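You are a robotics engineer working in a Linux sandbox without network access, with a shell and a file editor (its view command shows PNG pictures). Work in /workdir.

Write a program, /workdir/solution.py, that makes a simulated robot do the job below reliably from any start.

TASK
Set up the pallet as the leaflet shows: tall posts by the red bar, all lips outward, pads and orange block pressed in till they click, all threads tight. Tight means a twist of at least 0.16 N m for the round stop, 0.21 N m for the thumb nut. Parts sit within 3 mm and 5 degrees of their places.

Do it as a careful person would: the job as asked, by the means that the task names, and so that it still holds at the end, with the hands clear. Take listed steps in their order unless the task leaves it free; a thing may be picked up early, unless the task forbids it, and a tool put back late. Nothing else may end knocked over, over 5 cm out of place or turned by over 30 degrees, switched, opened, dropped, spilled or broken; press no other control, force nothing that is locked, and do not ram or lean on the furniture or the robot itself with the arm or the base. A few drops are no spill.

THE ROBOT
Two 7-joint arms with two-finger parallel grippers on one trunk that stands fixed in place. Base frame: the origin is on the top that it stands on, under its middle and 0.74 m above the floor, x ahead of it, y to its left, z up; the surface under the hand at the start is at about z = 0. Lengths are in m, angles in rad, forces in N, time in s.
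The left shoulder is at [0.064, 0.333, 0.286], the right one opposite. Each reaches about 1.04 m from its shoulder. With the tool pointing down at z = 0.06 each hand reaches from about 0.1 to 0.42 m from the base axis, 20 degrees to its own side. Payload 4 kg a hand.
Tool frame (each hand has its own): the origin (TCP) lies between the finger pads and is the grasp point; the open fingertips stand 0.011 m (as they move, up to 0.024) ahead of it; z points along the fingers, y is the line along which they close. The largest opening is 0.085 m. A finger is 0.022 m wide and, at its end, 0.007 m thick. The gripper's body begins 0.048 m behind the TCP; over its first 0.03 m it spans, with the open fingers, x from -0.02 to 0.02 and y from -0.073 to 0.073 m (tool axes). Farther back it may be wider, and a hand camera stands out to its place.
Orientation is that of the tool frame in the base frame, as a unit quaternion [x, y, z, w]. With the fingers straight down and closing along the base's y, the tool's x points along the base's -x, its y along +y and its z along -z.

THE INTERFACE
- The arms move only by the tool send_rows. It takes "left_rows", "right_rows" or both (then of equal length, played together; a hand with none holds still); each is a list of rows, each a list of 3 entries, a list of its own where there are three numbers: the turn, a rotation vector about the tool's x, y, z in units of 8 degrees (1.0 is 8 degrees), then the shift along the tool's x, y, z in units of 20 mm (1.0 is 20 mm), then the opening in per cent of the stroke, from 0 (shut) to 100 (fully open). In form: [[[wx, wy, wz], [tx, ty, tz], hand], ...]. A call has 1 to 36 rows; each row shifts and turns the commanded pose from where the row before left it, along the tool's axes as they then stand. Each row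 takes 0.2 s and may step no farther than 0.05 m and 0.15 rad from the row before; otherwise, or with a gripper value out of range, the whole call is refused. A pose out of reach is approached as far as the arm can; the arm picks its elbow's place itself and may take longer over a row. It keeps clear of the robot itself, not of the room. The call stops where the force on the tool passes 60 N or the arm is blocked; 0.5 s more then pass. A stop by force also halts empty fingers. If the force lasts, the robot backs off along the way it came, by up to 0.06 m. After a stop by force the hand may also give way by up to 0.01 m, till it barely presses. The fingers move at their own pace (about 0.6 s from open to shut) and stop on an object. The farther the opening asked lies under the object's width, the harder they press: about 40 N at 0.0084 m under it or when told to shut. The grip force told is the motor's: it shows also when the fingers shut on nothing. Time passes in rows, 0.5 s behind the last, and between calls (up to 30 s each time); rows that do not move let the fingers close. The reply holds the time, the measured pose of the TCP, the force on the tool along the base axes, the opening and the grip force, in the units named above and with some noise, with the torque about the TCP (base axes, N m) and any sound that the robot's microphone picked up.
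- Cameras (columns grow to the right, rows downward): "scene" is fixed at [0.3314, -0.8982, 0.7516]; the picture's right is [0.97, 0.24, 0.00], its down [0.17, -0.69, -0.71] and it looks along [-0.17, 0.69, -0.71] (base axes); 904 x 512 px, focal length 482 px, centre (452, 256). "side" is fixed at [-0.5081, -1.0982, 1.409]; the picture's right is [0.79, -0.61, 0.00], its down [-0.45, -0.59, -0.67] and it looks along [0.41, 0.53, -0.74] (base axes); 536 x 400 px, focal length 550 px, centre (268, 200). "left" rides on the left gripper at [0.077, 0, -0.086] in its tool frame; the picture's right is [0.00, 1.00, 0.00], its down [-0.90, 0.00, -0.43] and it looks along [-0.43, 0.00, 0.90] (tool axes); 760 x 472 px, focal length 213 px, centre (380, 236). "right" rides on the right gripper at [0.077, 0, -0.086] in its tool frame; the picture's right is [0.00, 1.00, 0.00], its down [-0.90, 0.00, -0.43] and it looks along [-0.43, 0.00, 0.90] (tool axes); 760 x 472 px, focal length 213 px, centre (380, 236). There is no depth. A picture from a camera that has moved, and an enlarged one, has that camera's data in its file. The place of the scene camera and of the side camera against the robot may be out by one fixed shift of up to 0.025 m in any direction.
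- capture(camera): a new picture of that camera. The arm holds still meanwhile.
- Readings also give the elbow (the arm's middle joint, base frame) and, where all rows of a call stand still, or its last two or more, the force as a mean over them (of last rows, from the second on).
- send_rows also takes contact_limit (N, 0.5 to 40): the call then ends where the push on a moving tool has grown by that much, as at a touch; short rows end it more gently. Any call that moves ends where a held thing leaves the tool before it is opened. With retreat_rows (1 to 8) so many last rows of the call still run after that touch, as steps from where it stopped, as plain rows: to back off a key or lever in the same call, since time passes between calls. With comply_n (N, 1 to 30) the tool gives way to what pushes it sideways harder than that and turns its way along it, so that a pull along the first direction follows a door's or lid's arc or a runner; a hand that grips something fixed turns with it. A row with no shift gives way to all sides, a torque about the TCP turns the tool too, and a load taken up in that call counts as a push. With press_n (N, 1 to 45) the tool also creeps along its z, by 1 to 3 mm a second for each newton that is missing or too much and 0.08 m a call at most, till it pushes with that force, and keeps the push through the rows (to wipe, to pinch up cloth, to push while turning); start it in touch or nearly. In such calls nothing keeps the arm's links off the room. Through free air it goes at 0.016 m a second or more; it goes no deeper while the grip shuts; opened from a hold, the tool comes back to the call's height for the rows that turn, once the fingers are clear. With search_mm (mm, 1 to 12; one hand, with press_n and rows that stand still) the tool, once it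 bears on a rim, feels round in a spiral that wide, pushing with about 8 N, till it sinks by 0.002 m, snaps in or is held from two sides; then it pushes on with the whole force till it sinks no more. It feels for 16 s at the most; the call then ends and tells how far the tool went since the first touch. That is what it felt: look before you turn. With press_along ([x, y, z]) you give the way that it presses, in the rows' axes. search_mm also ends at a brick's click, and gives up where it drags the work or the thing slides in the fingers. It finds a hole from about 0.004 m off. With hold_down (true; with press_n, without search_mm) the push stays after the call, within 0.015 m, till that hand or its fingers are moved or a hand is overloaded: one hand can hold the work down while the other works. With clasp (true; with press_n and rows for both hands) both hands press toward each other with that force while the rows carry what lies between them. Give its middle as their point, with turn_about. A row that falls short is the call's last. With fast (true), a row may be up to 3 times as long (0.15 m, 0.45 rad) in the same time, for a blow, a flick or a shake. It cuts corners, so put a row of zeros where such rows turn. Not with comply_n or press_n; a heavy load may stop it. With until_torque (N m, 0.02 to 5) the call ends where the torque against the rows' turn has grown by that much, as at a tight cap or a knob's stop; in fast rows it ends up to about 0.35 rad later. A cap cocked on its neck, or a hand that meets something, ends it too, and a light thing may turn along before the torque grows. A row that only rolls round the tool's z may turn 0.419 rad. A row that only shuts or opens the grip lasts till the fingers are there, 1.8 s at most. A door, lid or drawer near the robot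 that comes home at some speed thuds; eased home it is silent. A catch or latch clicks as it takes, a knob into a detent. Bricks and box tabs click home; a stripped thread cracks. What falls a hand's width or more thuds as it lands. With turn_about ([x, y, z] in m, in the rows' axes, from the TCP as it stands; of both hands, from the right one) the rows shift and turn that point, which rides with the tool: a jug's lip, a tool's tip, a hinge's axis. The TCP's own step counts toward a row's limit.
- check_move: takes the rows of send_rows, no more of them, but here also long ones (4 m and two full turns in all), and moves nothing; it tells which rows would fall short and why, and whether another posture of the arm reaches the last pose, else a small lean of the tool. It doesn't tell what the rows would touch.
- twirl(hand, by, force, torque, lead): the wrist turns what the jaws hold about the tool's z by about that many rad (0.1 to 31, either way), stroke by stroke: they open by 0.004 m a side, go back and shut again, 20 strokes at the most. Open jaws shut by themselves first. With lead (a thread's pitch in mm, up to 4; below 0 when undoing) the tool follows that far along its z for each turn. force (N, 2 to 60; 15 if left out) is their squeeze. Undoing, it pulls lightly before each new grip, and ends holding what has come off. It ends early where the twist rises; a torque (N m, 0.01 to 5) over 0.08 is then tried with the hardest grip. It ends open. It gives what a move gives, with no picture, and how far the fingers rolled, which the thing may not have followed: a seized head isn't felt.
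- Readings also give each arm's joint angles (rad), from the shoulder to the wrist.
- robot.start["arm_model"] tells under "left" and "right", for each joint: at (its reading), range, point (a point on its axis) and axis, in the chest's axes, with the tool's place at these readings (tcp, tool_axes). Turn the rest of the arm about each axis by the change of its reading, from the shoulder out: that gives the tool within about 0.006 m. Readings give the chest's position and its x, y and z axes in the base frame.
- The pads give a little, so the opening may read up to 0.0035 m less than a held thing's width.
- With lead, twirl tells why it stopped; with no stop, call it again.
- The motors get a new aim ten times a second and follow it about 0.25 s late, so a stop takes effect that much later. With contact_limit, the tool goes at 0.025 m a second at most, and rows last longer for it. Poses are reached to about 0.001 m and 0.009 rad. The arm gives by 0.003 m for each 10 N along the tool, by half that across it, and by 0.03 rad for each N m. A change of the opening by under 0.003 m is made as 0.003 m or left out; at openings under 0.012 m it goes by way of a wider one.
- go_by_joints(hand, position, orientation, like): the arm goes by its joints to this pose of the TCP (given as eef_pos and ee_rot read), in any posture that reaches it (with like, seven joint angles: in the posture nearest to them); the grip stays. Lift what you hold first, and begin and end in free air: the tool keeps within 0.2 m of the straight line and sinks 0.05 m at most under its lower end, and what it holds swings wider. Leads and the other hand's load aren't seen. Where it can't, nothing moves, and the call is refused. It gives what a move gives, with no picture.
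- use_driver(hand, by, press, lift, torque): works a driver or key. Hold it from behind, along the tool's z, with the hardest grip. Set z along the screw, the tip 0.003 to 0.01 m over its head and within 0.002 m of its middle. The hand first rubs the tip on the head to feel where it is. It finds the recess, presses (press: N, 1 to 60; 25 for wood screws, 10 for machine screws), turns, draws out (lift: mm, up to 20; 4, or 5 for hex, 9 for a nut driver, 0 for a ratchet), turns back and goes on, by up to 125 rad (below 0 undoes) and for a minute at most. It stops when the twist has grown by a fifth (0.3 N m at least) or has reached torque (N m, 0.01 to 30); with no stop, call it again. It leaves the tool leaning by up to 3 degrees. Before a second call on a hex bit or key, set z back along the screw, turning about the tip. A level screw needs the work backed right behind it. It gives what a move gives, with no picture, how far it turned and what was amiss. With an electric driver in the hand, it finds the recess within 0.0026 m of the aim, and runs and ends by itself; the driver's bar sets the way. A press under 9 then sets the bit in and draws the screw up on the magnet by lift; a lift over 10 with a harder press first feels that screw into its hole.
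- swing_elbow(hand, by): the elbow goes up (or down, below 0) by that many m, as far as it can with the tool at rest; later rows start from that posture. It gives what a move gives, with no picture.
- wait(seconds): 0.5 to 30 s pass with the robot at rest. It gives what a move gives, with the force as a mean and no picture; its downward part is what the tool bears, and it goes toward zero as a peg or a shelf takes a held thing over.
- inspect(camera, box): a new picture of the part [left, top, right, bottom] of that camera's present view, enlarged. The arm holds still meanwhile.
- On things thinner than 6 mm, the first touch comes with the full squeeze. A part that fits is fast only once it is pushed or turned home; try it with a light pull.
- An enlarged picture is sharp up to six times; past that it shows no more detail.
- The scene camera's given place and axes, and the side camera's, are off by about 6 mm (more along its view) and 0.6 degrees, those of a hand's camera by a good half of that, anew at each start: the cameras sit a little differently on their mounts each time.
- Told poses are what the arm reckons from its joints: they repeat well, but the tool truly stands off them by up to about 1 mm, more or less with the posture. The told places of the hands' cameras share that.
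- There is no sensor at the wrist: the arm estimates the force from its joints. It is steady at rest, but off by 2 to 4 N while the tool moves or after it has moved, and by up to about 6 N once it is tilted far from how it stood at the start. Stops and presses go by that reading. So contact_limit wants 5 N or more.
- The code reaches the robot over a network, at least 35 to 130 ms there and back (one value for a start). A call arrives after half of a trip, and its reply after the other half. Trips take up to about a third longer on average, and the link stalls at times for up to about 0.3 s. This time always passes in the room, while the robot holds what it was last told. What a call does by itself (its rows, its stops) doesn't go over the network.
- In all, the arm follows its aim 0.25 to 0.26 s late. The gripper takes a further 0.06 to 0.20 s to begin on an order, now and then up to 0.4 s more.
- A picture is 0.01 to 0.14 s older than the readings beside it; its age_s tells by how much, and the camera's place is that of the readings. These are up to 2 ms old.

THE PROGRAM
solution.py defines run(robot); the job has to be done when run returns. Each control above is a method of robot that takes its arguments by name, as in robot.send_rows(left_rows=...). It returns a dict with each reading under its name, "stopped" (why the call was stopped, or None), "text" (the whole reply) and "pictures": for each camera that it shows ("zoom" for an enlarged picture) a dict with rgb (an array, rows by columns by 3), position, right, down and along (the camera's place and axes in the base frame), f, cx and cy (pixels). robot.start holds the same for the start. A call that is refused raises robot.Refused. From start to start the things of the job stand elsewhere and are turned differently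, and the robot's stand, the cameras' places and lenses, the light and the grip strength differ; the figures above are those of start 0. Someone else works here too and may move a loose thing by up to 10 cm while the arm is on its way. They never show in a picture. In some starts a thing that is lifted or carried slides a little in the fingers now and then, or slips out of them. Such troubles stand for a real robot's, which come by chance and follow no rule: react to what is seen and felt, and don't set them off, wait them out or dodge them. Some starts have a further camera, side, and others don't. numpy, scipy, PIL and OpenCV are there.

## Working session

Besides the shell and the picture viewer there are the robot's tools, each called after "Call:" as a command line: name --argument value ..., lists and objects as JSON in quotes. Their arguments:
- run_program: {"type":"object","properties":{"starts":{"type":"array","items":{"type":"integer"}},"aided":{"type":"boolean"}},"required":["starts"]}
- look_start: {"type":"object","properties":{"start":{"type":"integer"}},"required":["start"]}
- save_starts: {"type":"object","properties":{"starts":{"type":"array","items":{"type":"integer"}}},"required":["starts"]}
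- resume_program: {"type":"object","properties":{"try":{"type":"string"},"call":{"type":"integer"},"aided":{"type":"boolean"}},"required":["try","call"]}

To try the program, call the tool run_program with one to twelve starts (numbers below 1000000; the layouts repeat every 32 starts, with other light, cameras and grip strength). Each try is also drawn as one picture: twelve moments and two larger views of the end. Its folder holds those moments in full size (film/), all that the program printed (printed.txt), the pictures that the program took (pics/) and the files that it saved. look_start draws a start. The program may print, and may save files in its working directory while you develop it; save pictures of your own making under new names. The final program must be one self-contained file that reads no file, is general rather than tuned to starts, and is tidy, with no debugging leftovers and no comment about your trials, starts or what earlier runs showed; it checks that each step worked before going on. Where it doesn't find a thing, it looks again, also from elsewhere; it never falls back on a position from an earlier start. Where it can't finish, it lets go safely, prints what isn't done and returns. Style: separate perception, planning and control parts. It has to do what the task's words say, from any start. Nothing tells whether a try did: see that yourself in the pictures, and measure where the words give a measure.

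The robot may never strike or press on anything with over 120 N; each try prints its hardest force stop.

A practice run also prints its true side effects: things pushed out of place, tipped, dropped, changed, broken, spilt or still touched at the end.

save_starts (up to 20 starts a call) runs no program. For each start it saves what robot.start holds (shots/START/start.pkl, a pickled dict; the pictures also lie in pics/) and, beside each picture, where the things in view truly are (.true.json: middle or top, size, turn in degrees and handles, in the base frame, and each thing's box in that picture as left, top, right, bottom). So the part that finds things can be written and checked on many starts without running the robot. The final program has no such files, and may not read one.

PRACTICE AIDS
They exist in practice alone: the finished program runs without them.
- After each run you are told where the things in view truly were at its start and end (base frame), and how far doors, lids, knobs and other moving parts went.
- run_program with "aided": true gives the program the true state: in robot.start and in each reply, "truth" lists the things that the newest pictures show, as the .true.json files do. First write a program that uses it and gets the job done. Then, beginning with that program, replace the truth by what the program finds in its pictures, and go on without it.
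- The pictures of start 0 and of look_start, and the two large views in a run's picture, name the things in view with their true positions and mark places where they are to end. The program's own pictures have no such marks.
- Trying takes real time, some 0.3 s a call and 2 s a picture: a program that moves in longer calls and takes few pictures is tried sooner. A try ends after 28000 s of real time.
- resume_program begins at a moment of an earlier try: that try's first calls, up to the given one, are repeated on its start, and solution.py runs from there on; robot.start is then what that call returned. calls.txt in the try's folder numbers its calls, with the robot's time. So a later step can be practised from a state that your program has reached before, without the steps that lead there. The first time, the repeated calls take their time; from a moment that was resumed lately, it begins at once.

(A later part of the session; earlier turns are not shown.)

```bash
cd /workdir && ls -la . src tools exp && wc -l src/*.py && cat src/00_base.py src/10_shapes.py src/11_parts.py
```

```text
.:
total 116
drwxr-xr-x 10 agent agent  4096 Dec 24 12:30 .
drwxr-xr-x 22 root  root   4096 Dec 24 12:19 ..
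drwxr-xr-x  2 agent agent  4096 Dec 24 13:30 exp
drwxr-xr-x  2 agent agent  4096 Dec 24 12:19 pics
drwxr-xr-x 25 agent agent  4096 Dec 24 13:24 runs
drwxr-xr-x 34 agent agent  4096 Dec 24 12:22 shots
-rw-r--r--  1 agent agent 72707 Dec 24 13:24 solution.py
drwxr-xr-x  2 agent agent  4096 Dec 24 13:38 src
drwxr-xr-x  3 agent agent  4096 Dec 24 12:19 start0
drwxr-xr-x  2 agent agent  4096 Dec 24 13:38 tools
drwxr-xr-x  2 agent agent  4096 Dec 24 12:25 view

exp:
total 44
drwxr-xr-x  2 agent agent 4096 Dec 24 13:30 .
drwxr-xr-x 10 agent agent 4096 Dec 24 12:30 ..
-rw-r--r--  1 agent agent 1074 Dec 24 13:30 dbg.py
-rw-r--r--  1 agent agent 1283 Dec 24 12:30 e1.py
-rw-r--r--  1 agent agent 2134 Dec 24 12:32 e2.py
-rw-r--r--  1 agent agent 3241 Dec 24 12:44 e3.py
-rw-r--r--  1 agent agent 1404 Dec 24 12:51 e4.py
-rw-r--r--  1 agent agent 2474 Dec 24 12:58 e5.py
-rw-r--r--  1 agent agent 4451 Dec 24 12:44 lib.py
-rw-r--r--  1 agent agent  240 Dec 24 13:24 survey.py

src:
total 116
drwxr-xr-x  2 agent agent  4096 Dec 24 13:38 .
drwxr-xr-x 10 agent agent  4096 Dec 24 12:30 ..
-rw-r--r--  1 agent agent  8006 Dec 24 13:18 00_base.py
-rw-r--r--  1 agent agent  3535 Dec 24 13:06 10_shapes.py
-rw-r--r--  1 agent agent  6282 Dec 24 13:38 11_parts.py
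-rw-r--r--  1 agent agent  4701 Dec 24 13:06 20_kin.py
-rw-r--r--  1 agent agent  3098 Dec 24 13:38 21_body.py
-rw-r--r--  1 agent agent 11891 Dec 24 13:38 30_view.py
-rw-r--r--  1 agent agent  3065 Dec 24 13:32 31_locate.py
-rw-r--r--  1 agent agent  4780 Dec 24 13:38 32_scene.py
-rw-r--r--  1 agent agent  8049 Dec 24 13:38 33_find.py
-rw-r--r--  1 agent agent  6480 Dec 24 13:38 40_space.py
-rw-r--r--  1 agent agent  2204 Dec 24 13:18 41_stance.py
-rw-r--r--  1 agent agent 13382 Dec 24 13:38 42_grasp.py
-rw-r--r--  1 agent agent  6564 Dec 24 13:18 50_control.py
-rw-r--r--  1 agent agent  6088 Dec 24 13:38 51_survey.py

tools:
total 60
drwxr-xr-x  2 agent agent 4096 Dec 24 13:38 .
drwxr-xr-x 10 agent agent 4096 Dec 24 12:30 ..
-rw-r--r--  1 agent agent  459 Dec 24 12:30 build.py
-rw-r--r--  1 agent agent 2708 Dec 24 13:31 dev.py
-rw-r--r--  1 agent agent 2034 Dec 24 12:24 explib.py
-rw-r--r--  1 agent agent  233 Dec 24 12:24 m.py
-rw-r--r--  1 agent agent 2994 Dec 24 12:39 meas.py
-rw-r--r--  1 agent agent 4035 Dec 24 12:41 meas2.py
-rw-r--r--  1 agent agent  460 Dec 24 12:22 mont.py
-rw-r--r--  1 agent agent  785 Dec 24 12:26 ortho.py
-rw-r--r--  1 agent agent 2098 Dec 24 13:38 plan.py
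-rw-r--r--  1 agent agent 1514 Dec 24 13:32 rec.py
-rw-r--r--  1 agent agent 1436 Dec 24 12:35 rect.py
-rw-r--r--  1 agent agent  508 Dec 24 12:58 sheet.py
-rw-r--r--  1 agent agent  289 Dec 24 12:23 truth.py
  205 src/00_base.py
   71 src/10_shapes.py
  117 src/11_parts.py
   89 src/20_kin.py
   77 src/21_body.py
  238 src/30_view.py
   55 src/31_locate.py
  116 src/32_scene.py
  149 src/33_find.py
  133 src/40_space.py
   33 src/41_stance.py
  241 src/42_grasp.py
  136 src/50_control.py
  112 src/51_survey.py
 1772 total
import functools
import itertools
from dataclasses import dataclass, field, replace

import cv2
import numpy as np
from scipy.spatial import ConvexHull, cKDTree
from scipy.spatial.transform import Rotation

MM = 1e-3
X, Y, Z = np.eye(3)
SIDES = ("left", "right")


# =============================================================================
# Geometry
# =============================================================================

def unit(v):
    v = np.asarray(v, float)
    return v / np.maximum(np.linalg.norm(v, axis=-1, keepdims=True), 1e-12)


def rot(vector):
    return Rotation.from_rotvec(vector).as_matrix()


def pose(position=(0, 0, 0), axes=np.eye(3)):
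    """A rigid transform (or a stack of them) as a 4 x 4 matrix."""
    position, axes = np.asarray(position, float), np.asarray(axes, float)
    T = np.zeros(np.broadcast_shapes(position.shape[:-1], axes.shape[:-2]) + (4, 4))
    T[..., :3, :3], T[..., :3, 3], T[..., 3, 3] = axes, position, 1
    return T


def turn(axis, angle):
    return pose(axes=rot(np.multiply.outer(angle, axis)))


def inverse(T):
    axes = np.swapaxes(T[..., :3, :3], -1, -2)
    return pose(-(axes @ T[..., :3, 3:])[..., 0], axes)


def apply(T, points):
    return points @ np.swapaxes(T[..., :3, :3], -1, -2) + T[..., None, :3, 3]


def shifted(T, by):
    return pose(by) @ T


def angle_between(A, B):
    trace = np.einsum("...ij,...ij->...", A[..., :3, :3], B[..., :3, :3])
    return np.arccos(np.clip((trace - 1) / 2, -1, 1))


def between(A, B, share):
    """The poses on the straight way from A to B."""
    share = np.asarray(share, float)[..., None]
    return pose(A[:3, 3] + share * (B - A)[:3, 3],
                A[:3, :3] @ rot(share * Rotation.from_matrix(A[:3, :3].T @ B[:3, :3]).as_rotvec()))


def circle(count):
    return np.arange(count) * 2 * np.pi / count


def ramp(values, zero, one):
    return np.clip((values - zero) / (one - zero), 0, 1)


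def frame(z, y):
    """Axes with the given z, and with y as near to the given one as can be."""
    z = unit(z)
    x = unit(np.cross(y, z))
    return np.stack(np.broadcast_arrays(x, np.cross(z, x), z), -1)


class Solids:
    """Boxes and cylinders (along their z), for distances and lines of sight."""

    def __init__(self, poses=(), halves=(), rounds=()):
        self.poses = np.array(poses, float).reshape(-1, 4, 4)
        self.halves = np.array(halves, float).reshape(-1, 3)
        self.rounds = np.array(rounds, bool)

    def __len__(self):
        return len(self.halves)

    def __add__(self, other):
        return Solids(np.concatenate([self.poses, other.poses]), np.concatenate([self.halves, other.halves]),
                      np.concatenate([self.rounds, other.rounds]))

    def __getitem__(self, which):
        return Solids(self.poses[which], self.halves[which], self.rounds[which])

    def moved(self, T):
        return Solids(T @ self.poses, self.halves, self.rounds)

    def grown(self, by):
        return Solids(self.poses, self.halves + by, self.rounds)

    def _local(self, points):
        """Points (n, 3) in the frame of each solid, as (3, solids, n)."""
        back = inverse(self.poses).transpose(1, 0, 2)[:3].astype(np.float32)
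        return (back[..., :3].reshape(-1, 3) @ points.T.astype(np.float32)).reshape(3, len(self), -1) + back[..., 3:]

    def distances(self, points):
        """Signed distance from each solid (rows) to each point (columns)."""
        x, y, z = np.abs(self._local(points))
        x[self.rounds] = np.hypot(x[self.rounds], y[self.rounds])
        y[self.rounds] = 0
        for values, half in zip((x, y, z), self.halves.T.astype(np.float32)):
            values -= half[:, None]
        inner = np.minimum(np.maximum(np.maximum(x, y), z), 0)
        return np.sqrt(np.maximum(x, 0) ** 2 + np.maximum(y, 0) ** 2 + np.maximum(z, 0) ** 2) + inner

    def distance(self, points, far=0.06):
        """Signed distance from each point to the nearest solid, counted up to far."""
        flat = points.reshape(-1, 3)
        result = np.full(len(flat), far)
        for k in range(0, len(flat), 8000):
            chunk = flat[k:k + 8000]
            low, high = chunk.min(0) - far, chunk.max(0) + far
            close = self[((self.poses[:, :3, 3] + self.extents > low) & (self.poses[:, :3, 3] - self.extents < high)).all(1)]
            if len(close):
                result[k:k + 8000] = np.minimum(close.distances(chunk).min(0), far)
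        return result.reshape(points.shape[:-1])

    def extents(self):
        return (np.abs(self.poses[:, :3, :3]) @ self.halves[..., None])[..., 0]

    def near(self, centre, radius):
        return self[self.distances(np.reshape(centre, (-1, 3))).min(1) < radius] if len(self) else self

    def hide(self, points, eye):
        """Which of the points cannot be seen from the eye."""
        if not len(self) or not len(points):
            return np.zeros(len(points), bool)
        start = self._local(points)
        way = self._local(eye[None]) - start + np.float32(1e-9)
        half = self.halves.T[..., None].astype(np.float32)
        a, b = (-half - start) / way, (half - start) / way
        enter, leave = np.minimum(a, b).max(0), np.maximum(a, b).min(0)
        square = way[0] ** 2 + way[1] ** 2
        middle = -(start[0] * way[0] + start[1] * way[1]) / square
        chord = np.sqrt(np.maximum(middle ** 2 - (start[0] ** 2 + start[1] ** 2 - half[0] ** 2) / square, 0))
        enter = np.where(self.rounds[:, None], np.maximum(enter, middle - chord), enter)
        leave = np.where(self.rounds[:, None], np.minimum(leave, middle + chord), leave)
        return (np.maximum(enter, 0) < np.minimum(leave, 1)).any(0)

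    def corners(self):
        """For each solid, points whose hull it is."""
        return [apply(T, half * np.concatenate([ring(1, z, 16) if is_round else rectangle(2, 2, z) for z in (-1, 1)]))
                for T, half, is_round in zip(self.poses, self.halves, self.rounds)]

    def skin(self, spacing):
        """Points spread over the surfaces."""
        points = []
        for T, half, is_round in zip(self.poses, self.halves, self.rounds):
            steps = [np.linspace(-1, 1, int(np.ceil(2 * h / spacing)) + 1) for h in half]
            cube = np.stack(np.meshgrid(*steps), -1).reshape(-1, 3)
            cube = cube[np.abs(cube).max(1) > 0.999]
            if is_round:
                cube[:, :2] = unit(cube[:, :2]) * np.abs(cube[:, :2]).max(1, keepdims=True)
            points.append(apply(T, cube * half))
        points = np.concatenate(points)
        return points[self.distance(points) > -MM]


def joined(solids):
    return sum(solids, Solids())


def box(low, high, scale=MM):
    low, high = np.array(low) * scale, np.array(high) * scale
    return Solids([pose((low + high) / 2)], [np.abs(high - low) / 2], [False])


def beam(a, b, across, half_width, half_depth, is_round=False, scale=MM):
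    """A box from a to b whose width lies across."""
    a, b = np.array(a) * scale, np.array(b) * scale
    return Solids([pose((a + b) / 2, frame(b - a, across))],
                  [[half_depth * scale, half_width * scale, np.linalg.norm(b - a) / 2]], [is_round])


def rod(a, b, radius, scale=MM):
    return beam(a, b, np.eye(3)[np.abs(np.subtract(b, a)).argmin()], radius, radius, True, scale)


def ring(radius, z, count=32, at=(0, 0)):
    angle = circle(count)
    return np.stack([at[0] + radius * np.cos(angle), at[1] + radius * np.sin(angle), np.full(count, float(z))], 1)


def rectangle(length, width, z, at=(0, 0), corner=0):
    """Corners in anticlockwise order, rounded off if asked."""
    points = []
    for k, sign in enumerate(np.array([(1, 1), (-1, 1), (-1, -1), (1, -1)])):
        for angle in (k + np.linspace(0, 1, 5 if corner else 1)) * np.pi / 2:
            xy = at + sign * (np.array([length, width]) / 2 - corner) + corner * np.array([np.cos(angle), np.sin(angle)])
            points.append([*xy, z])
    return np.array(points, float)


# =============================================================================
# What the things look like (drawn in mm)
# =============================================================================

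SMOOTH, CREASE, RIM = 0, 1, 2


def loft(*rings):
    """The edges of a skin over anticlockwise rings: ends, the two faces' normals and the sort."""
    here = np.array(rings, float)
    ahead = np.roll(here, -1, 1)
    sides = unit(np.cross(ahead[1:] - here[:-1], here[1:] - ahead[:-1]))
    cap = np.broadcast_to(unit(np.cross(here[0], ahead[0]).sum(0)), (1,) + here.shape[1:])
    faces = np.concatenate([-cap, sides, cap])
    edges = np.concatenate([np.concatenate([here, ahead, faces[:-1], faces[1:]], 2).reshape(-1, 12),
                            np.concatenate([here[:-1], here[1:], np.roll(sides, 1, 1), sides], 2).reshape(-1, 12)])
    bend = (edges[:, 6:9] * edges[:, 9:12]).sum(1)
    return np.column_stack([edges, np.where(bend < 0.6, CREASE, SMOOTH)])


def lathe(*profile, at=(0, 0)):
    return loft(*[ring(radius, z, at=at) for radius, z in profile])


def rim(loop):
    """The edge of a hole or a dark mark that is seen with its loop running anticlockwise."""
    ahead = np.roll(loop, -1, 0)
    normal = np.broadcast_to(unit(np.cross(loop, ahead).sum(0)), loop.shape)
    return np.column_stack([loop, ahead, normal, normal, np.full(len(loop), RIM)])


class Shape:
    """A thing's colour, its solids, and points along its edges."""

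    def __init__(self, colour, solids, edges, spacing=1.5, folds=1, flips=False, unseen=Solids()):
        """folds: how often it looks the same in a turn about z (0: always); flips: also upside down."""
        self.colour, self.solids, self.folds, self.flips = colour, solids, folds, flips
        self.bulk = solids + unseen
        edges = np.concatenate(edges)
        length = np.linalg.norm(edges[:, 3:6] - edges[:, :3], axis=1)
        counts = np.maximum(np.round(length / spacing), 1).astype(int)
        share = np.concatenate([(np.arange(n) + 0.5) / n for n in counts])[:, None]
        self.corners = edges[ConvexHull(edges[:, :3]).vertices, :3] * MM
        self.stretch = np.repeat(length / counts / spacing, counts)
        edges = np.repeat(edges, counts, 0)
        self.points = (edges[:, :3] * (1 - share) + edges[:, 3:6] * share) * MM
        self.tangents = unit(edges[:, 3:6] - edges[:, :3])
        self.faces = edges[:, 6:12].reshape(-1, 2, 3)
        self.sorts = edges[:, 12].astype(int)
        self.outward = np.where(self.sorts[:, None] == RIM, np.cross(self.faces[:, 0], self.tangents),
                                unit(self.faces.sum(1)))
        self.middle = (self.corners.min(0) + self.corners.max(0)) / 2
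        self.radius = np.linalg.norm(self.corners - self.middle, axis=1).max()

    def twins(self, count=24):
        """The turns that leave the shape as it is."""
        count = self.folds or count
        turns = turn(Z, circle(count))
        return np.concatenate([turns, turns @ turn(X, np.pi)]) if self.flips else turns

    def twin_near(self, T, other):
        """The same placing of the shape as T, with its axes as near as can be to those of the other."""
        twins = T @ self.twins(360)
        return twins[angle_between(twins, other).argmin()]

    def difference(self, T, other):
        """How far apart two placings are, and by what angle."""
        return (np.linalg.norm(apply(T, self.middle[None]) - apply(other, self.middle[None])),
                angle_between(T @ self.twins(72), other).min())


def deck_shape():
    angle = np.linspace(-np.pi / 2, np.pi / 2, 13)
    outline = np.vstack([np.column_stack([65 + 85 * np.cos(angle), 85 * np.sin(angle)]), [(-150, 85), (-150, -85)]])
    edges = [loft(*[np.column_stack([outline, np.full(len(outline), z)]) for z in (-14, 0)]),
             rim(rectangle(24.4, 10.4, 0, (-8, 0)))]
    edges += [rim(rectangle(20.4, 20.4, 0, (x, y))) for x in (-68, 52) for y in (-56, 56)]
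    plate = box((-150, -85, -14), (65, 85, 0)) + rod((65, 0, -14), (65, 0, 0), 84.5)
    studs = rod((-128, 28, 0), (-128, 28, 32), 3) + rod((-128, -28, 0), (-128, -28, 32), 3) + rod((112, 0, 0), (112, 0, 16), 4)
    return Shape("cream", plate, edges, 2.5, unseen=studs + box((-135, -70, -26), (100, 70, -10)))


def post_shape(height):
    profile = np.array([(-19, 0), (19, 0), (19, height + 20), (14, height + 20), (9, height + 13.5), (9, height),
                        (-19, height)])
    edges = [loft(*[np.column_stack([np.full(len(profile), x), profile]) for x in (-17, 17)]),
             loft(rectangle(16.6, 16.6, -12), rectangle(20, 20, -10.3), rectangle(20, 20, 0)),
             rim(ring(4.2, height, 16, (0, -3)))]
    solids = (box((-17, -19, 0), (17, 19, height)) + box((-17, 9, height - 2), (17, 19, height + 14))
              + box((-17, 14, height), (17, 19, height + 20)) + box((-9.5, -9.5, -12), (9.5, 9.5, 2)))
    return Shape("cream", solids, edges)


def pad_shape():
    edges = [lathe((3, -8), (4, -7), (4, 0), (9, 0), (9, 9), (8, 10))]
    return Shape("blue", rod((0, 0, 0), (0, 0, 10), 9) + rod((0, 0, -8), (0, 0, 2), 4), edges, 1, folds=0)


def block_shape():
    edges = [loft(rectangle(38, 22, 0, corner=0.5), rectangle(40, 24, 1, corner=1.5),
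                  rectangle(40, 24, 11, corner=1.5), rectangle(38, 22, 12, corner=0.5)),
             loft(rectangle(24, 10, -8), rectangle(24, 10, 0)), rim(ring(6.6, 12, 24))]
    return Shape("orange", box((-20, -12, 0), (20, 12, 12)) + box((-12, -5, -8), (12, 5, 2)), edges, folds=2)


def bar_shape():
    edges = [loft(rectangle(24, 100, -10, corner=4), rectangle(24, 100, 10, corner=4))]
    edges += [rim(ring(3.6, 10 * up, 16, (0, y))[::up]) for up in (1, -1) for y in (28, -28)]
    return Shape("red", box((-12, -49.5, -10), (12, 49.5, 10)), edges, folds=2, flips=True)


def stop_shape():
    edges = [lathe((17.5, 0), (17.5, 57.7), (15.2, 60)), rim(ring(4.3, 0, 16)[::-1]), rim(ring(5, 60, 16))]
    return Shape("cream", rod((0, 0, 0), (0, 0, 60), 17.5), edges, folds=0)


def nut_shape():
    lobes = 13 + 0.9 * np.cos(np.arange(48) * np.pi / 3)
    edges = [loft(ring(lobes, 4, 48), ring(lobes, 17, 48)), lathe((8, 0), (8, 4)),
             rim(ring(3.3, 17, 16)), rim(ring(3.3, 0, 16)[::-1])]
    return Shape("black", rod((0, 0, 4), (0, 0, 17), 13.2) + rod((0, 0, 0), (0, 0, 6), 8), edges, folds=8)


def tray_shape(length, width, height):
    edges = [loft(rectangle(length, width, 0, corner=8), rectangle(length, width, height, corner=8))]
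    return Shape("slate", box((-length / 2, -width / 2, 0), (length / 2, width / 2, height)), edges, 3,
                 folds=4 if length == width else 2)


def leaflet_shape():
    """A card that leans back along y over its flat foot."""
    lean = pose((0, -95, 1), rot(X * np.radians(62)))
    edges = [loft(*[apply(lean, rectangle(420, 298, z, (0, 149))) for z in (-1, 1)])]
    card = box((-210, 0, -3), (210, 298, 1)).moved(pose(lean[:3, 3] * MM, lean[:3, :3]))
    return Shape("cream", card + box((-210, -96, -2), (210, 96, 2)), edges, 6, unseen=box((-130, -5, 0), (130, 75, 160)))


# The bench's top, and what stands about it: x points to its back, y along it to the wall.
BENCH = np.array([0.425, 0.65])
BENCH_TOP = Shape("bench", box((-425, -650, -30), (425, 650, 0)), [loft(*[rectangle(850, 1300, z) for z in (-30, 0)])], 12)
BINS = box((248, -530, 310), (430, -390, 416)) + box((248, 390, 310), (430, 530, 416))
ROOM = (box((410, -1500, -100), (900, 1500, 1500)) + box((-1500, 670, -100), (900, 1200, 1500)) + BINS
        + box((-425, -1500, -100), (425, -720, 150)) + box((150, -1500, 0), (425, -720, 700)))

DECK, DECK_TOP = deck_shape(), 26 * MM
# The large things: their shape, the height of its origin, and the heights at which to look for it.
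LARGE = {"leaflet": (leaflet_shape(), 0, (0.001, 0.05, 0.1, 0.15, 0.2, 0.25)), "deck": (DECK, DECK_TOP, (0.025,)),
         "pad board": (tray_shape(210, 180, 14), 0, (0.013,)), "post holder": (tray_shape(170, 170, 18), 0, (0.017,))}
FLOORS = np.array([0, 6, 14, 18]) * MM
LOBES = turn(Z, np.pi / 8)[:3, :3]


@dataclass(eq=False)
class Kind:
    """A sort of part. Lengths are in mm."""
    shape: Shape
    count: int
    pinches: list       # where fingers can press: closing axis, width, middle, half breadth and half height
    rests: list         # how it can be set down: which way is then up, and how shaky that is
    entry: float        # how far above its seat it meets its hole or stud
    sunk: float         # how far above its seat it may stay under a light push
    fussy: float = 1.0  # how much a leaning hand is to be shunned when it is put in
    clicks: bool = False
    pitch: float = 0.0
    torque: float = 0.0


def post_kind(height):
    return Kind(post_shape(height), 2, [(X, 34, height / 2 * Z, 19, height / 2), (Y, 38, height / 2 * Z, 17, height / 2)],
                [(Z, 1.2), (X, 0), (-X, 0), (Y, 0), (-Y, 0)], entry=12, sunk=2)


KINDS = {
    "block": Kind(block_shape(), 1, [(Y, 24, 6 * Z, 18, 5), (X, 40, 6 * Z, 10, 5)], [(Z, 1), (X, 1.5), (-Z, 0)],
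                  entry=8, sunk=4, fussy=4, clicks=True),
    "bar": Kind(bar_shape(), 1, [(X, 24, 0 * Z, 45, 10), (Z, 20, 0 * Z, 45, 12)], [(Z, 0), (X, 0), (Y, 2)],
                entry=32, sunk=2, fussy=2),
    "nut": Kind(nut_shape(), 2, [(LOBES @ X, 26, 10.5 * Z, 5, 6.5)], [(Z, 0), (LOBES @ X, 1)],
                entry=12, sunk=9, fussy=2, pitch=1.0, torque=0.42),
    "stop": Kind(stop_shape(), 1, [(X, 35, 29 * Z, 0, 28)], [(Z, 0.5), (X, 1)],
                 entry=16, sunk=13, pitch=1.25, torque=0.38),
    "tall post": post_kind(52),
    "short post": post_kind(30),
    "pad": Kind(pad_shape(), 4, [(X, 18, 4.5 * Z, 0, 4.5)], [(Z, 1), (X, 0.5)], entry=8, sunk=5, fussy=6, clicks=True),
}
SHAPES = {name: kind.shape for name, kind in KINDS.items()}
```

```bash
cd /workdir && cat src/20_kin.py src/21_body.py src/30_view.py
```

```text
# =============================================================================
# The robot's body
# =============================================================================

class Kinematics:
    """Forward and inverse kinematics of one arm, on stacks of postures."""

    def __init__(self, model, chest):
        self.limits = np.array(model["range"])
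        points, axes = np.array(model["point"]) + chest, unit(model["axis"])
        self._set(points, axes, pose(np.array(model["tcp"]) + chest, self._square(model["tool_axes"])))
        links = self.links(-np.array([model["at"]]))[0]
        self._set(np.einsum("kij,kj->ki", links[:, :3, :3], points) + links[:, :3, 3],
                  np.einsum("kij,kj->ki", links[:, :3, :3], axes), links[6] @ self.tool)
        self.shoulder = np.array([*self.points[0, :2], self.points[1, 2]])
        self.upper = self.points[3, 2] - self.points[1, 2]
        self.fore = self.points[5, 2] - self.points[3, 2]
        self.hand = self.tool[2, 3] - self.points[5, 2]

    @staticmethod
    def _square(tool_axes):
        return frame(tool_axes[2], tool_axes[1])

    def _set(self, points, axes, tool):
        self.points, self.axes, self.tool = points, axes, tool
        self.cross = np.cross(axes[:, None], -np.eye(3))

    def links(self, q):
        """How each of the seven links is moved from the upright zero posture."""
        s, c = np.sin(q)[..., None, None], np.cos(q)[..., None, None]
        R = np.eye(3) + s * self.cross + (1 - c) * (self.cross @ self.cross)
        T = pose(self.points - (R @ self.points[..., None])[..., 0], R)
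        for k in range(1, 7):
            T[:, k] = T[:, k - 1] @ T[:, k]
        return T

    def forward(self, q):
        return self.links(q)[:, 6] @ self.tool

    def joints(self, q):
        """The places of the joints and the pose of the tool."""
        T = self.links(q)
        return (T[..., :3, :3] @ self.points[..., None])[..., 0] + T[..., :3, 3], T[:, 6] @ self.tool

    def follow(self, q, target, rounds=5):
        """The postures nearest to q that put the tool at target, and which of them do."""
        q = q.copy()
        for k in range(rounds + 1):
            T = self.links(q)
            tool = T[:, 6] @ self.tool
            error = np.concatenate([target[:, :3, 3] - tool[:, :3, 3],
                                    0.5 * np.cross(tool[:, :3, :3], target[:, :3, :3], axis=1).sum(2)], 1)
            if k == rounds:
                break
            axes = (T[..., :3, :3] @ self.axes[..., None])[..., 0]
            points = (T[..., :3, :3] @ self.points[..., None])[..., 0] + T[..., :3, 3]
            J = np.concatenate([np.cross(axes, tool[:, None, :3, 3] - points), axes], 2)
            step = (J @ np.linalg.solve(np.swapaxes(J, 1, 2) @ J + 1e-5 * np.eye(6), error[..., None]))[..., 0]
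            q += step / np.maximum(1, np.abs(step).max(1, keepdims=True) / 0.4)
        return q, (self.play(q) > 0.04) & (np.abs(error).max(1) < 5e-4) & (angle_between(tool, target) < 0.1)

    def play(self, q):
        """How far the postures keep from the joints' ends, and from a straight elbow."""
        return np.minimum(np.minimum(q - self.limits[:, 0], self.limits[:, 1] - q).min(1), q[:, 3] - 0.15)

    def guess(self, target, swivel):
        """Postures for tool poses, good to a centimetre; swivel swings the elbow away from its highest place."""
        wrist = target[:, :3, 3] - self.hand * target[:, :3, 2] - self.shoulder
        span = np.linalg.norm(wrist, axis=1, keepdims=True)
        line = wrist / span
        along = (self.upper ** 2 - self.fore ** 2 + span ** 2) / (2 * span)
        side = unit(np.cross(Z, line))
        out = np.cos(swivel) * np.cross(line, side) + np.sin(swivel) * side
        elbow = along * line + np.sqrt(np.maximum(self.upper ** 2 - along ** 2, 1e-4)) * out
        q = np.zeros((len(target), 7))
        back = np.tile(np.eye(3), (len(target), 1, 1))
        for k, way in ((0, unit(elbow)), (2, unit(wrist - elbow)), (4, target[:, :3, 2])):
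            way = (back @ way[..., None])[..., 0]
            lean = np.cross(self.axes[k + 1], Z)
            q[:, k] = np.arctan2(np.cross(lean, way) @ self.axes[k], way @ lean)
            q[:, k + 1] = np.arccos(np.clip(way[:, 2], -1, 1))
            back = rot(-q[:, k + 1, None] * self.axes[k + 1]) @ rot(-q[:, k, None] * self.axes[k]) @ back
        roll = (back @ target[:, :3, :1])[..., 0]
        q[:, 6] = np.arctan2(np.cross(self.tool[:3, 0], roll) @ self.axes[6], roll @ self.tool[:3, 0])
        leans_back = np.abs(q[:, 2]) > np.pi / 2
        q[leans_back, :3] = (q[leans_back, :3] * (1, -1, 1) + (0, np.pi, 0)) % (2 * np.pi) - np.pi
        return q


STROKE = 0.085
PARKED = np.array([0, -0.2, 0, 1.5, 0, 0.6])
CAMERA = pose((0.0768, 0, -0.0862), frame((-0.4305, 0, 0.9026), (-0.9026, 0, -0.4305)))


def fingertip(gap):
    """How far the fingertips stand ahead of the TCP."""
    return np.sqrt(0.0575 ** 2 - (gap / 2 - 0.0057) ** 2) - 0.033


def fingers(gap):
    g, tip = gap / 2 / MM, fingertip(gap) / MM
    knuckle = (0, 61, -62 - 0.6 * g)
    one = (box((-11, g, tip - 38), (11, g + 7.5, tip)) + box((-9, g + 7, tip - 45), (9, g + 13.5, tip - 6))
           + beam((0, g + 11, tip - 22), (0, g + 26, tip - 54), X, 13, 6)
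           + beam((0, g + 25.5, tip - 45), knuckle, X, 14, 8)
           + beam((0, g + 7.5, tip - 39), (0, 13.2, -77.5), X, 19.5, 6))
    return one + one.moved(turn(Z, np.pi))


PALM = box((-13, -25, -62), (13, 25, -49)) + box((-18, -42, -100), (18, 42, -62))
WRIST = (rod((0, 0, -225), (0, 0, -100), 39) + box((-55, -20, -121), (-30, 20, -81))
         + beam((35, 0, -122), (70, 0, -106), Y, 6, 6) + beam((67, 0, -105), (95, 0, -92), Y, 17, 12)
         + box((30, -46, -165), (83, 46, -140)))


def hand(gap):
    return fingers(gap) + PALM + WRIST


@functools.cache
def hand_skin(gap_mm, spacing, shut_mm=None):
    """Points over the hand, closer together on the fingers; with shut_mm also over the way that they close."""
    parts = fingers(gap_mm * MM)
    points = [parts[[0, 1, 5, 6]].skin(spacing), (parts[[2, 3, 4, 7, 8, 9]] + (PALM + WRIST).grown(3 * MM)).skin(2.2 * spacing)]
    if shut_mm:
        points.append(fingers(shut_mm * MM)[[0, 5]].skin(spacing))
    return np.concatenate(points)


@dataclass(eq=False)
class Arm:
    """The state of one arm, as last read."""
    side: str
    kinematics: Kinematics
    q: np.ndarray = None
    tool: np.ndarray = None
    gap: float = STROKE
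    force: np.ndarray = None

    def parked(self):
        """The arm as it stands when it keeps out of the way."""
        q = np.append(PARKED, self.q[6])
        return replace(self, q=q, tool=self.kinematics.forward(q[None])[0])

    def links(self):
        (_, shoulder, _, elbow, _, wrist, _), tool = (stack[0] for stack in self.kinematics.joints(self.q[None]))
        return (rod(shoulder, elbow, 0.055, 1) + rod(elbow, wrist, 0.05, 1)
                + rod(wrist, apply(tool, -0.22 * Z[None])[0], 0.048, 1))

    def bulk(self):
        """The arm as an obstacle."""
        joints = self.kinematics.joints(self.q[None])[0][0, [3, 5]]
        return (self.links() + joined(rod(joint - 0.055 * Z, joint + 0.055 * Z, 0.06, 1) for joint in joints)
                + box((-55, -76, -225), (98, 76, 25)).moved(self.tool))


def trunk_solids(shoulders):
    """What stands fixed: the camera mast between the arms, and each arm's foot."""
    solids = (rod((0, 0, 0), (0, 0, 100), 44) + box((-112, -30, 88), (80, 30, 128))
              + rod((0, 0, 120), (-168, 0, 745), 20) + box((-190, -90, 740), (-65, 90, 915)))
    for shoulder in shoulders:
        foot = rod((0, 0, 0), (0, 0, 290), 49) + box((-62, -28, 0), (0, 28, 125))
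        solids += foot.moved(pose(shoulder * (1, 1, 0)))
    return solids


# =============================================================================
# Perception
# =============================================================================

class View:
    """One picture with its camera. mount is the shared correction of the camera's told pose."""

    def __init__(self, picture, mount, screens=Solids()):
        self.rgb, self.mount, self.screens = picture["rgb"], mount, screens
        self.told = pose(picture["position"], frame(picture["along"], picture["down"]))
        self.f, self.centre = picture["f"], np.array([picture["cx"], picture["cy"]]) - 0.5
        self.size = np.array(self.rgb.shape[1::-1])

    @property
    def pose(self):
        return self.told @ self.mount.error

    @property
    def eye(self):
        return self.pose[:3, 3]

    def project(self, points):
        local = (points - self.eye) @ self.pose[:3, :3]
        return self.centre + self.f * local[..., :2] / np.maximum(local[..., 2:], 1e-3), local[..., 2]

    def rays(self, pixels):
        flat = (np.asarray(pixels, float) - self.centre) / self.f
        return unit(np.concatenate([flat, np.ones(flat.shape[:-1] + (1,))], -1)) @ self.pose[:3, :3].T

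    def at_height(self, pixels, z):
        rays = self.rays(pixels)
        return self.eye + rays * (z - self.eye[2]) / np.minimum(rays[..., 2:], -1e-3)

    def inside(self, pixels, border=2):
        return ((pixels > border) & (pixels < self.size - 1 - border)).all(-1)

    def sees(self, points, border=2):
        pixels, depth = self.project(points)
        return self.inside(pixels, border) & (depth > 0.02) & ~self.screens.hide(points, self.eye)

    @staticmethod
    def sample(image, pixels):
        flat = np.clip(pixels, -9, 9999).astype(np.float32).reshape(-1, 2)
        padded = np.resize(flat, (len(flat) // 1024 + 1, 1024, 2))
        values = cv2.remap(image, padded, None, cv2.INTER_LINEAR, borderMode=cv2.BORDER_REPLICATE)
        return values.reshape((-1,) + image.shape[2:])[:len(flat)].reshape(pixels.shape[:-1] + image.shape[2:])

    @functools.lru_cache(maxsize=32)
    def blurred(self, sigma):
        return cv2.GaussianBlur(self.rgb.astype(np.float32), (0, 0), sigma)

    def tint(self):
        """Greenness, warmth and brightness of each pixel against those of the bench."""
        r, g, b = np.moveaxis(np.log(self.blurred(1) + 4), -1, 0)
        tint = np.stack([g - (r + b) / 2, r - b, (r + g + b) / 3], -1)
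        coarse = tint[::4, ::4]
        green = coarse[(coarse[..., 0] > 0.16) & (np.abs(coarse[..., 1]) < 0.4) & (coarse[..., 2] > 3.6)]
        if len(green) > 0.12 * coarse[..., 0].size:
            self.mount.bench = np.median(green, 0)
        return tint - self.mount.bench.astype(np.float32)

    @functools.lru_cache(maxsize=96)
    def mask(self, colour):
        """How much each pixel is of that colour, from 0 to 1."""
        green, warm, light = np.moveaxis(self.tint(), -1, 0)
        if colour == "bench":
            return ramp(green, -0.13, -0.07) * ramp(np.abs(warm), 0.25, 0.15)
        if colour == "blue":
            return ramp(warm, -0.3, -0.6)
        hue = (green + 0.19) / np.maximum(warm - 0.2, 0.1)
        if colour in ("red", "orange"):
            return ramp(warm, 0.45, 0.8) * (ramp(hue, -0.15, -0.3) if colour == "red" else ramp(hue, -0.3, -0.15))
        if colour == "black":
            dark = np.maximum(ramp(green, -0.03, -0.09) * ramp(light, -0.2, -0.45), ramp(light, -1.05, -1.3))
            brass = ramp(warm, 0.45, 0.7) * ramp(hue, 0.15, 0.25)
            return np.maximum(dark * ramp(warm, 0.02, 0.09) * ramp(warm, 0.6, 0.45), brass)
        grey = ramp(green, -0.05, -0.12) * ramp(green, -0.36, -0.28) * ramp(warm, 0.5, 0.36)
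        if colour == "cream":
            return grey * ramp(warm, 0.06, 0.12) * ramp(light, -1.1, -0.7)
        return grey * ramp(warm, 0.11, 0.05) * ramp(warm, -0.3, -0.18) * ramp(light, 0.35, 0.15)

    def cover(self, solids):
        """The pixels that the solids take up."""
        image = np.zeros(self.rgb.shape[:2], np.uint8)
        for corners in solids.corners():
            depth = self.project(corners)[1] - 0.01
            front, back = depth > 0, depth <= 0
            if front.any():
                share = (depth[front, None] / (depth[front, None] - depth[back]))[..., None]
                cut = (corners[front, None] * (1 - share) + corners[back] * share).reshape(-1, 3)
                pixels = self.project(np.concatenate([corners[front], cut]))[0]
                cv2.fillConvexPoly(image, cv2.convexHull(np.round(pixels).astype(np.int32)), 1)
        return image > 0


@dataclass
class Mount:
    """What is learnt about a camera: how it truly sits, and how the bench's green looks to it."""
    error: np.ndarray = field(default_factory=lambda: np.eye(4))
    bench: np.ndarray = field(default_factory=lambda: np.array([0.21, -0.06, 4.55]))


@dataclass
class Edges:
    """Edge points of a shape, and where a picture shows them."""
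    view: View
    points: np.ndarray
    pixels: np.ndarray
    normals: np.ndarray
    weights: np.ndarray
    stretch: np.ndarray
    outline: np.ndarray

    def misfit(self, T):
        """How far each point is off across its edge (m), and how a twist in the camera's frame moves it."""
        local = apply(inverse(self.view.pose) @ T, self.points)
        flat = local[:, :2] / local[:, 2:]
        off = (((self.pixels - self.view.centre) / self.view.f - flat) * self.normals).sum(1) * local[:, 2]
        slope = np.column_stack([self.normals, -(self.normals * flat).sum(1)])
        return off, np.column_stack([slope, np.cross(local, slope)])


def find_edges(shape, T, view, reach, others=Solids()):
    """Looks up to reach (m) to both sides of each visible edge point for that edge in the picture."""
    eye = apply(inverse(T), view.eye[None])[0]
    facing = np.einsum("nkj,nj->nk", shape.faces, unit(eye - shape.points))
    outline = facing[:, 0] * facing[:, 1] < 0
    is_rim = shape.sorts == RIM
    inner = (shape.sorts == CREASE) & (facing.min(1) > 0.12) & (reach < 2.1 * MM)
    use = np.flatnonzero(outline | inner | is_rim & (facing[:, 0] > 0.25))
    use = use[~shape.solids.grown(-0.5 * MM).hide(shape.points[use], eye)]
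    points = apply(T, shape.points[use])
    seen = view.sees(points) & ~others.hide(points, view.eye)
    use, points = use[seen], points[seen]
    if not len(use):
        return Edges(view, points, *np.zeros((2, 0, 2)), *np.zeros((2, 0)), np.zeros(0, bool))
    pixels, depth = view.project(points)
    along = unit(view.project(points + 1e-4 * shape.tangents[use] @ T[:3, :3].T)[0] - pixels)
    normals = along[:, ::-1] * [1, -1]
    outward = view.project(points + 1e-4 * shape.outward[use] @ T[:3, :3].T)[0] - pixels
    normals *= np.where((normals * outward).sum(1) < 0, -1, 1)[:, None]

    span = max(reach * view.f / np.median(depth), 2.5)
    step = max(span / 12, 0.7)
    offsets = np.arange(-int(span / step) - 2, int(span / step) + 3) * step
    lines = pixels[:, None] + offsets[:, None] * normals[:, None]
    image = view.blurred(1 if step < 1.6 else 2)
    profile = sum(view.sample(image, lines + k * max(step, 1.5) * along[:, None]) for k in (-1, 0, 1)) / 3
    change = profile[:, 2:] - profile[:, :-2]
    slope = np.linalg.norm(change, axis=2)
    contrast = slope[:, 1:-1] / (profile[:, 2:-2].mean(2) + 25) / min(step, 1.5)
    peak = (slope[:, 1:-1] >= slope[:, :-2]) & (slope[:, 1:-1] > slope[:, 2:])
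    own, beyond = (view.sample(view.mask(shape.colour), lines[:, 2:-2] + k * max(2.2, step) * normals[:, None])
                   for k in (-1, 1))
    likely = np.where(outline[use, None], (0.05 + 0.95 * own) * (1 - 0.65 * beyond), 0.5 * own * beyond)
    likely = np.where(is_rim[use, None], (0.05 + 0.95 * own) * (change[:, 1:-1].sum(2) < 0), likely)
    worth = peak * likely * ramp(contrast, 0.02, 0.06) * (0.5 + np.minimum(contrast, 0.5))
    best = (worth * np.exp(-(offsets[2:-2] / span) ** 2)).argmax(1)
    rows = np.arange(len(use))
    left, top, right = (slope[rows, best + k] for k in range(3))
    offset = offsets[best + 2] + step * np.clip(0.5 * (right - left) / (2 * top - left - right + 1e-6), -0.5, 0.5)
    return Edges(view, shape.points[use], pixels + offset[:, None] * normals, normals, worth[rows, best],
                 shape.stretch[use], outline[use] | is_rim[use])


def twist_map(T):
    """Carries a twist (shift, turn) from the frame T into the frame that T is given in."""
    M = np.zeros((6, 6))
    M[:3, :3] = M[3:, 3:] = T[:3, :3]
    M[:3, 3:] = np.cross(T[:3, 3], T[:3, :3], axis=0)
    return M


def twisted(T, twist):
    return T @ pose(twist[:3], rot(twist[3:]))


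def twist_between(A, B):
    D = inverse(A) @ B
    return np.concatenate([D[:3, 3], Rotation.from_matrix(D[:3, :3]).as_rotvec()])


def robust(off, scale):
    return np.maximum(1 - (off / scale) ** 2, 0) ** 2


FREE = (0.02, 0.02, 0.02, 0.5, 0.5, 0.5)
LEVEL = (0.02, 0.02, 1e-6, 1e-6, 1e-6, 0.5)
MOUNT_SLACK = (0.004, 0.004, 0.006, 0.006, 0.006, 0.006)
EDGE_NOISE = 0.7 * MM


def fit(shape, T, views, reaches, slack=FREE, axes=np.eye(3), others=Solids(), doubt=0.6 * MM, mount=None):
    """Moves a shape from T onto its edges in the views; gives its pose and how well it then agrees with them.

    slack is how freely it moves, along and about the axes; doubt is how far each view may be off by itself.
    If the views' common mount is given, it is corrected as well.
    """
    start = pivot = pose(apply(T, shape.middle[None])[0], axes)
    hold = inverse(start) @ T
    sights = [pose(axes=frame(axes.T @ (start[:3, 3] - view.eye), axes.T @ view.pose[:3, 1])) for view in views]
    nudges = np.zeros((len(views), 6))
    spread = np.array([1, 1, 3.5] + [0.4 / shape.radius] * 3) * doubt

    def seen_by(k):
        return twisted(pivot @ sights[k], nudges[k]) @ inverse(sights[k]) @ hold

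    for reach in np.array(reaches) * MM:
        found = [find_edges(shape, seen_by(k), view, reach, others) for k, view in enumerate(views)]
        stiffness = np.concatenate([slack, MOUNT_SLACK] + [spread * min(1, 3 * doubt / reach) ** 3] * len(views)) ** -2.0
        for scale in (1.6, 1.1):
            moved = [twist_between(start, pivot), twist_between(np.eye(4), mount.error if mount else np.eye(4)), *nudges]
            H, g = np.diag(stiffness), -stiffness * np.concatenate(moved)
            for k, edges in enumerate(found):
                off, by_camera = edges.misfit(seen_by(k))
                by_shape = by_camera @ twist_map(inverse(edges.view.pose) @ pivot)
                J = np.hstack([by_shape, -by_camera * bool(mount), by_shape @ twist_map(sights[k])])
                weight = edges.weights * edges.stretch * robust(off, scale * reach) / EDGE_NOISE ** 2
                which = np.r_[:12, 6 * k + 12:6 * k + 18]
                H[np.ix_(which, which)] += J.T @ (J * weight[:, None])
                g[which] += J.T @ (weight * off)
            step = np.linalg.solve(H, g).reshape(-1, 6)
            pivot, nudges = twisted(pivot, step[0]), nudges + step[2:]
            if mount:
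                mount.error = twisted(mount.error, step[1])
    shown, total = np.sum([agreement(shape, seen_by(k), view, others, doubt) for k, view in enumerate(views)], 0)
    return pivot @ hold, shown / (total + 5) - 0.003 * ((nudges / spread) ** 2).sum(1).mean()


def agreement(shape, T, view, others, finest):
    """How many of a shape's edge points a view shows where they should be, and how many it ought to."""
    grain = max(finest, 0.5 * MM, 1.2 * np.linalg.norm(T[:3, 3] - view.eye) / view.f)
    edges = find_edges(shape, T, view, min(1.5 * grain, max(2 * MM, 2 * finest)), others)
    weight = edges.stretch * np.where(edges.outline, 1, 0.4)
    return (weight * ramp(edges.weights, 0.02, 0.15) * robust(edges.misfit(T)[0], 2 * grain)).sum(), weight.sum()
```

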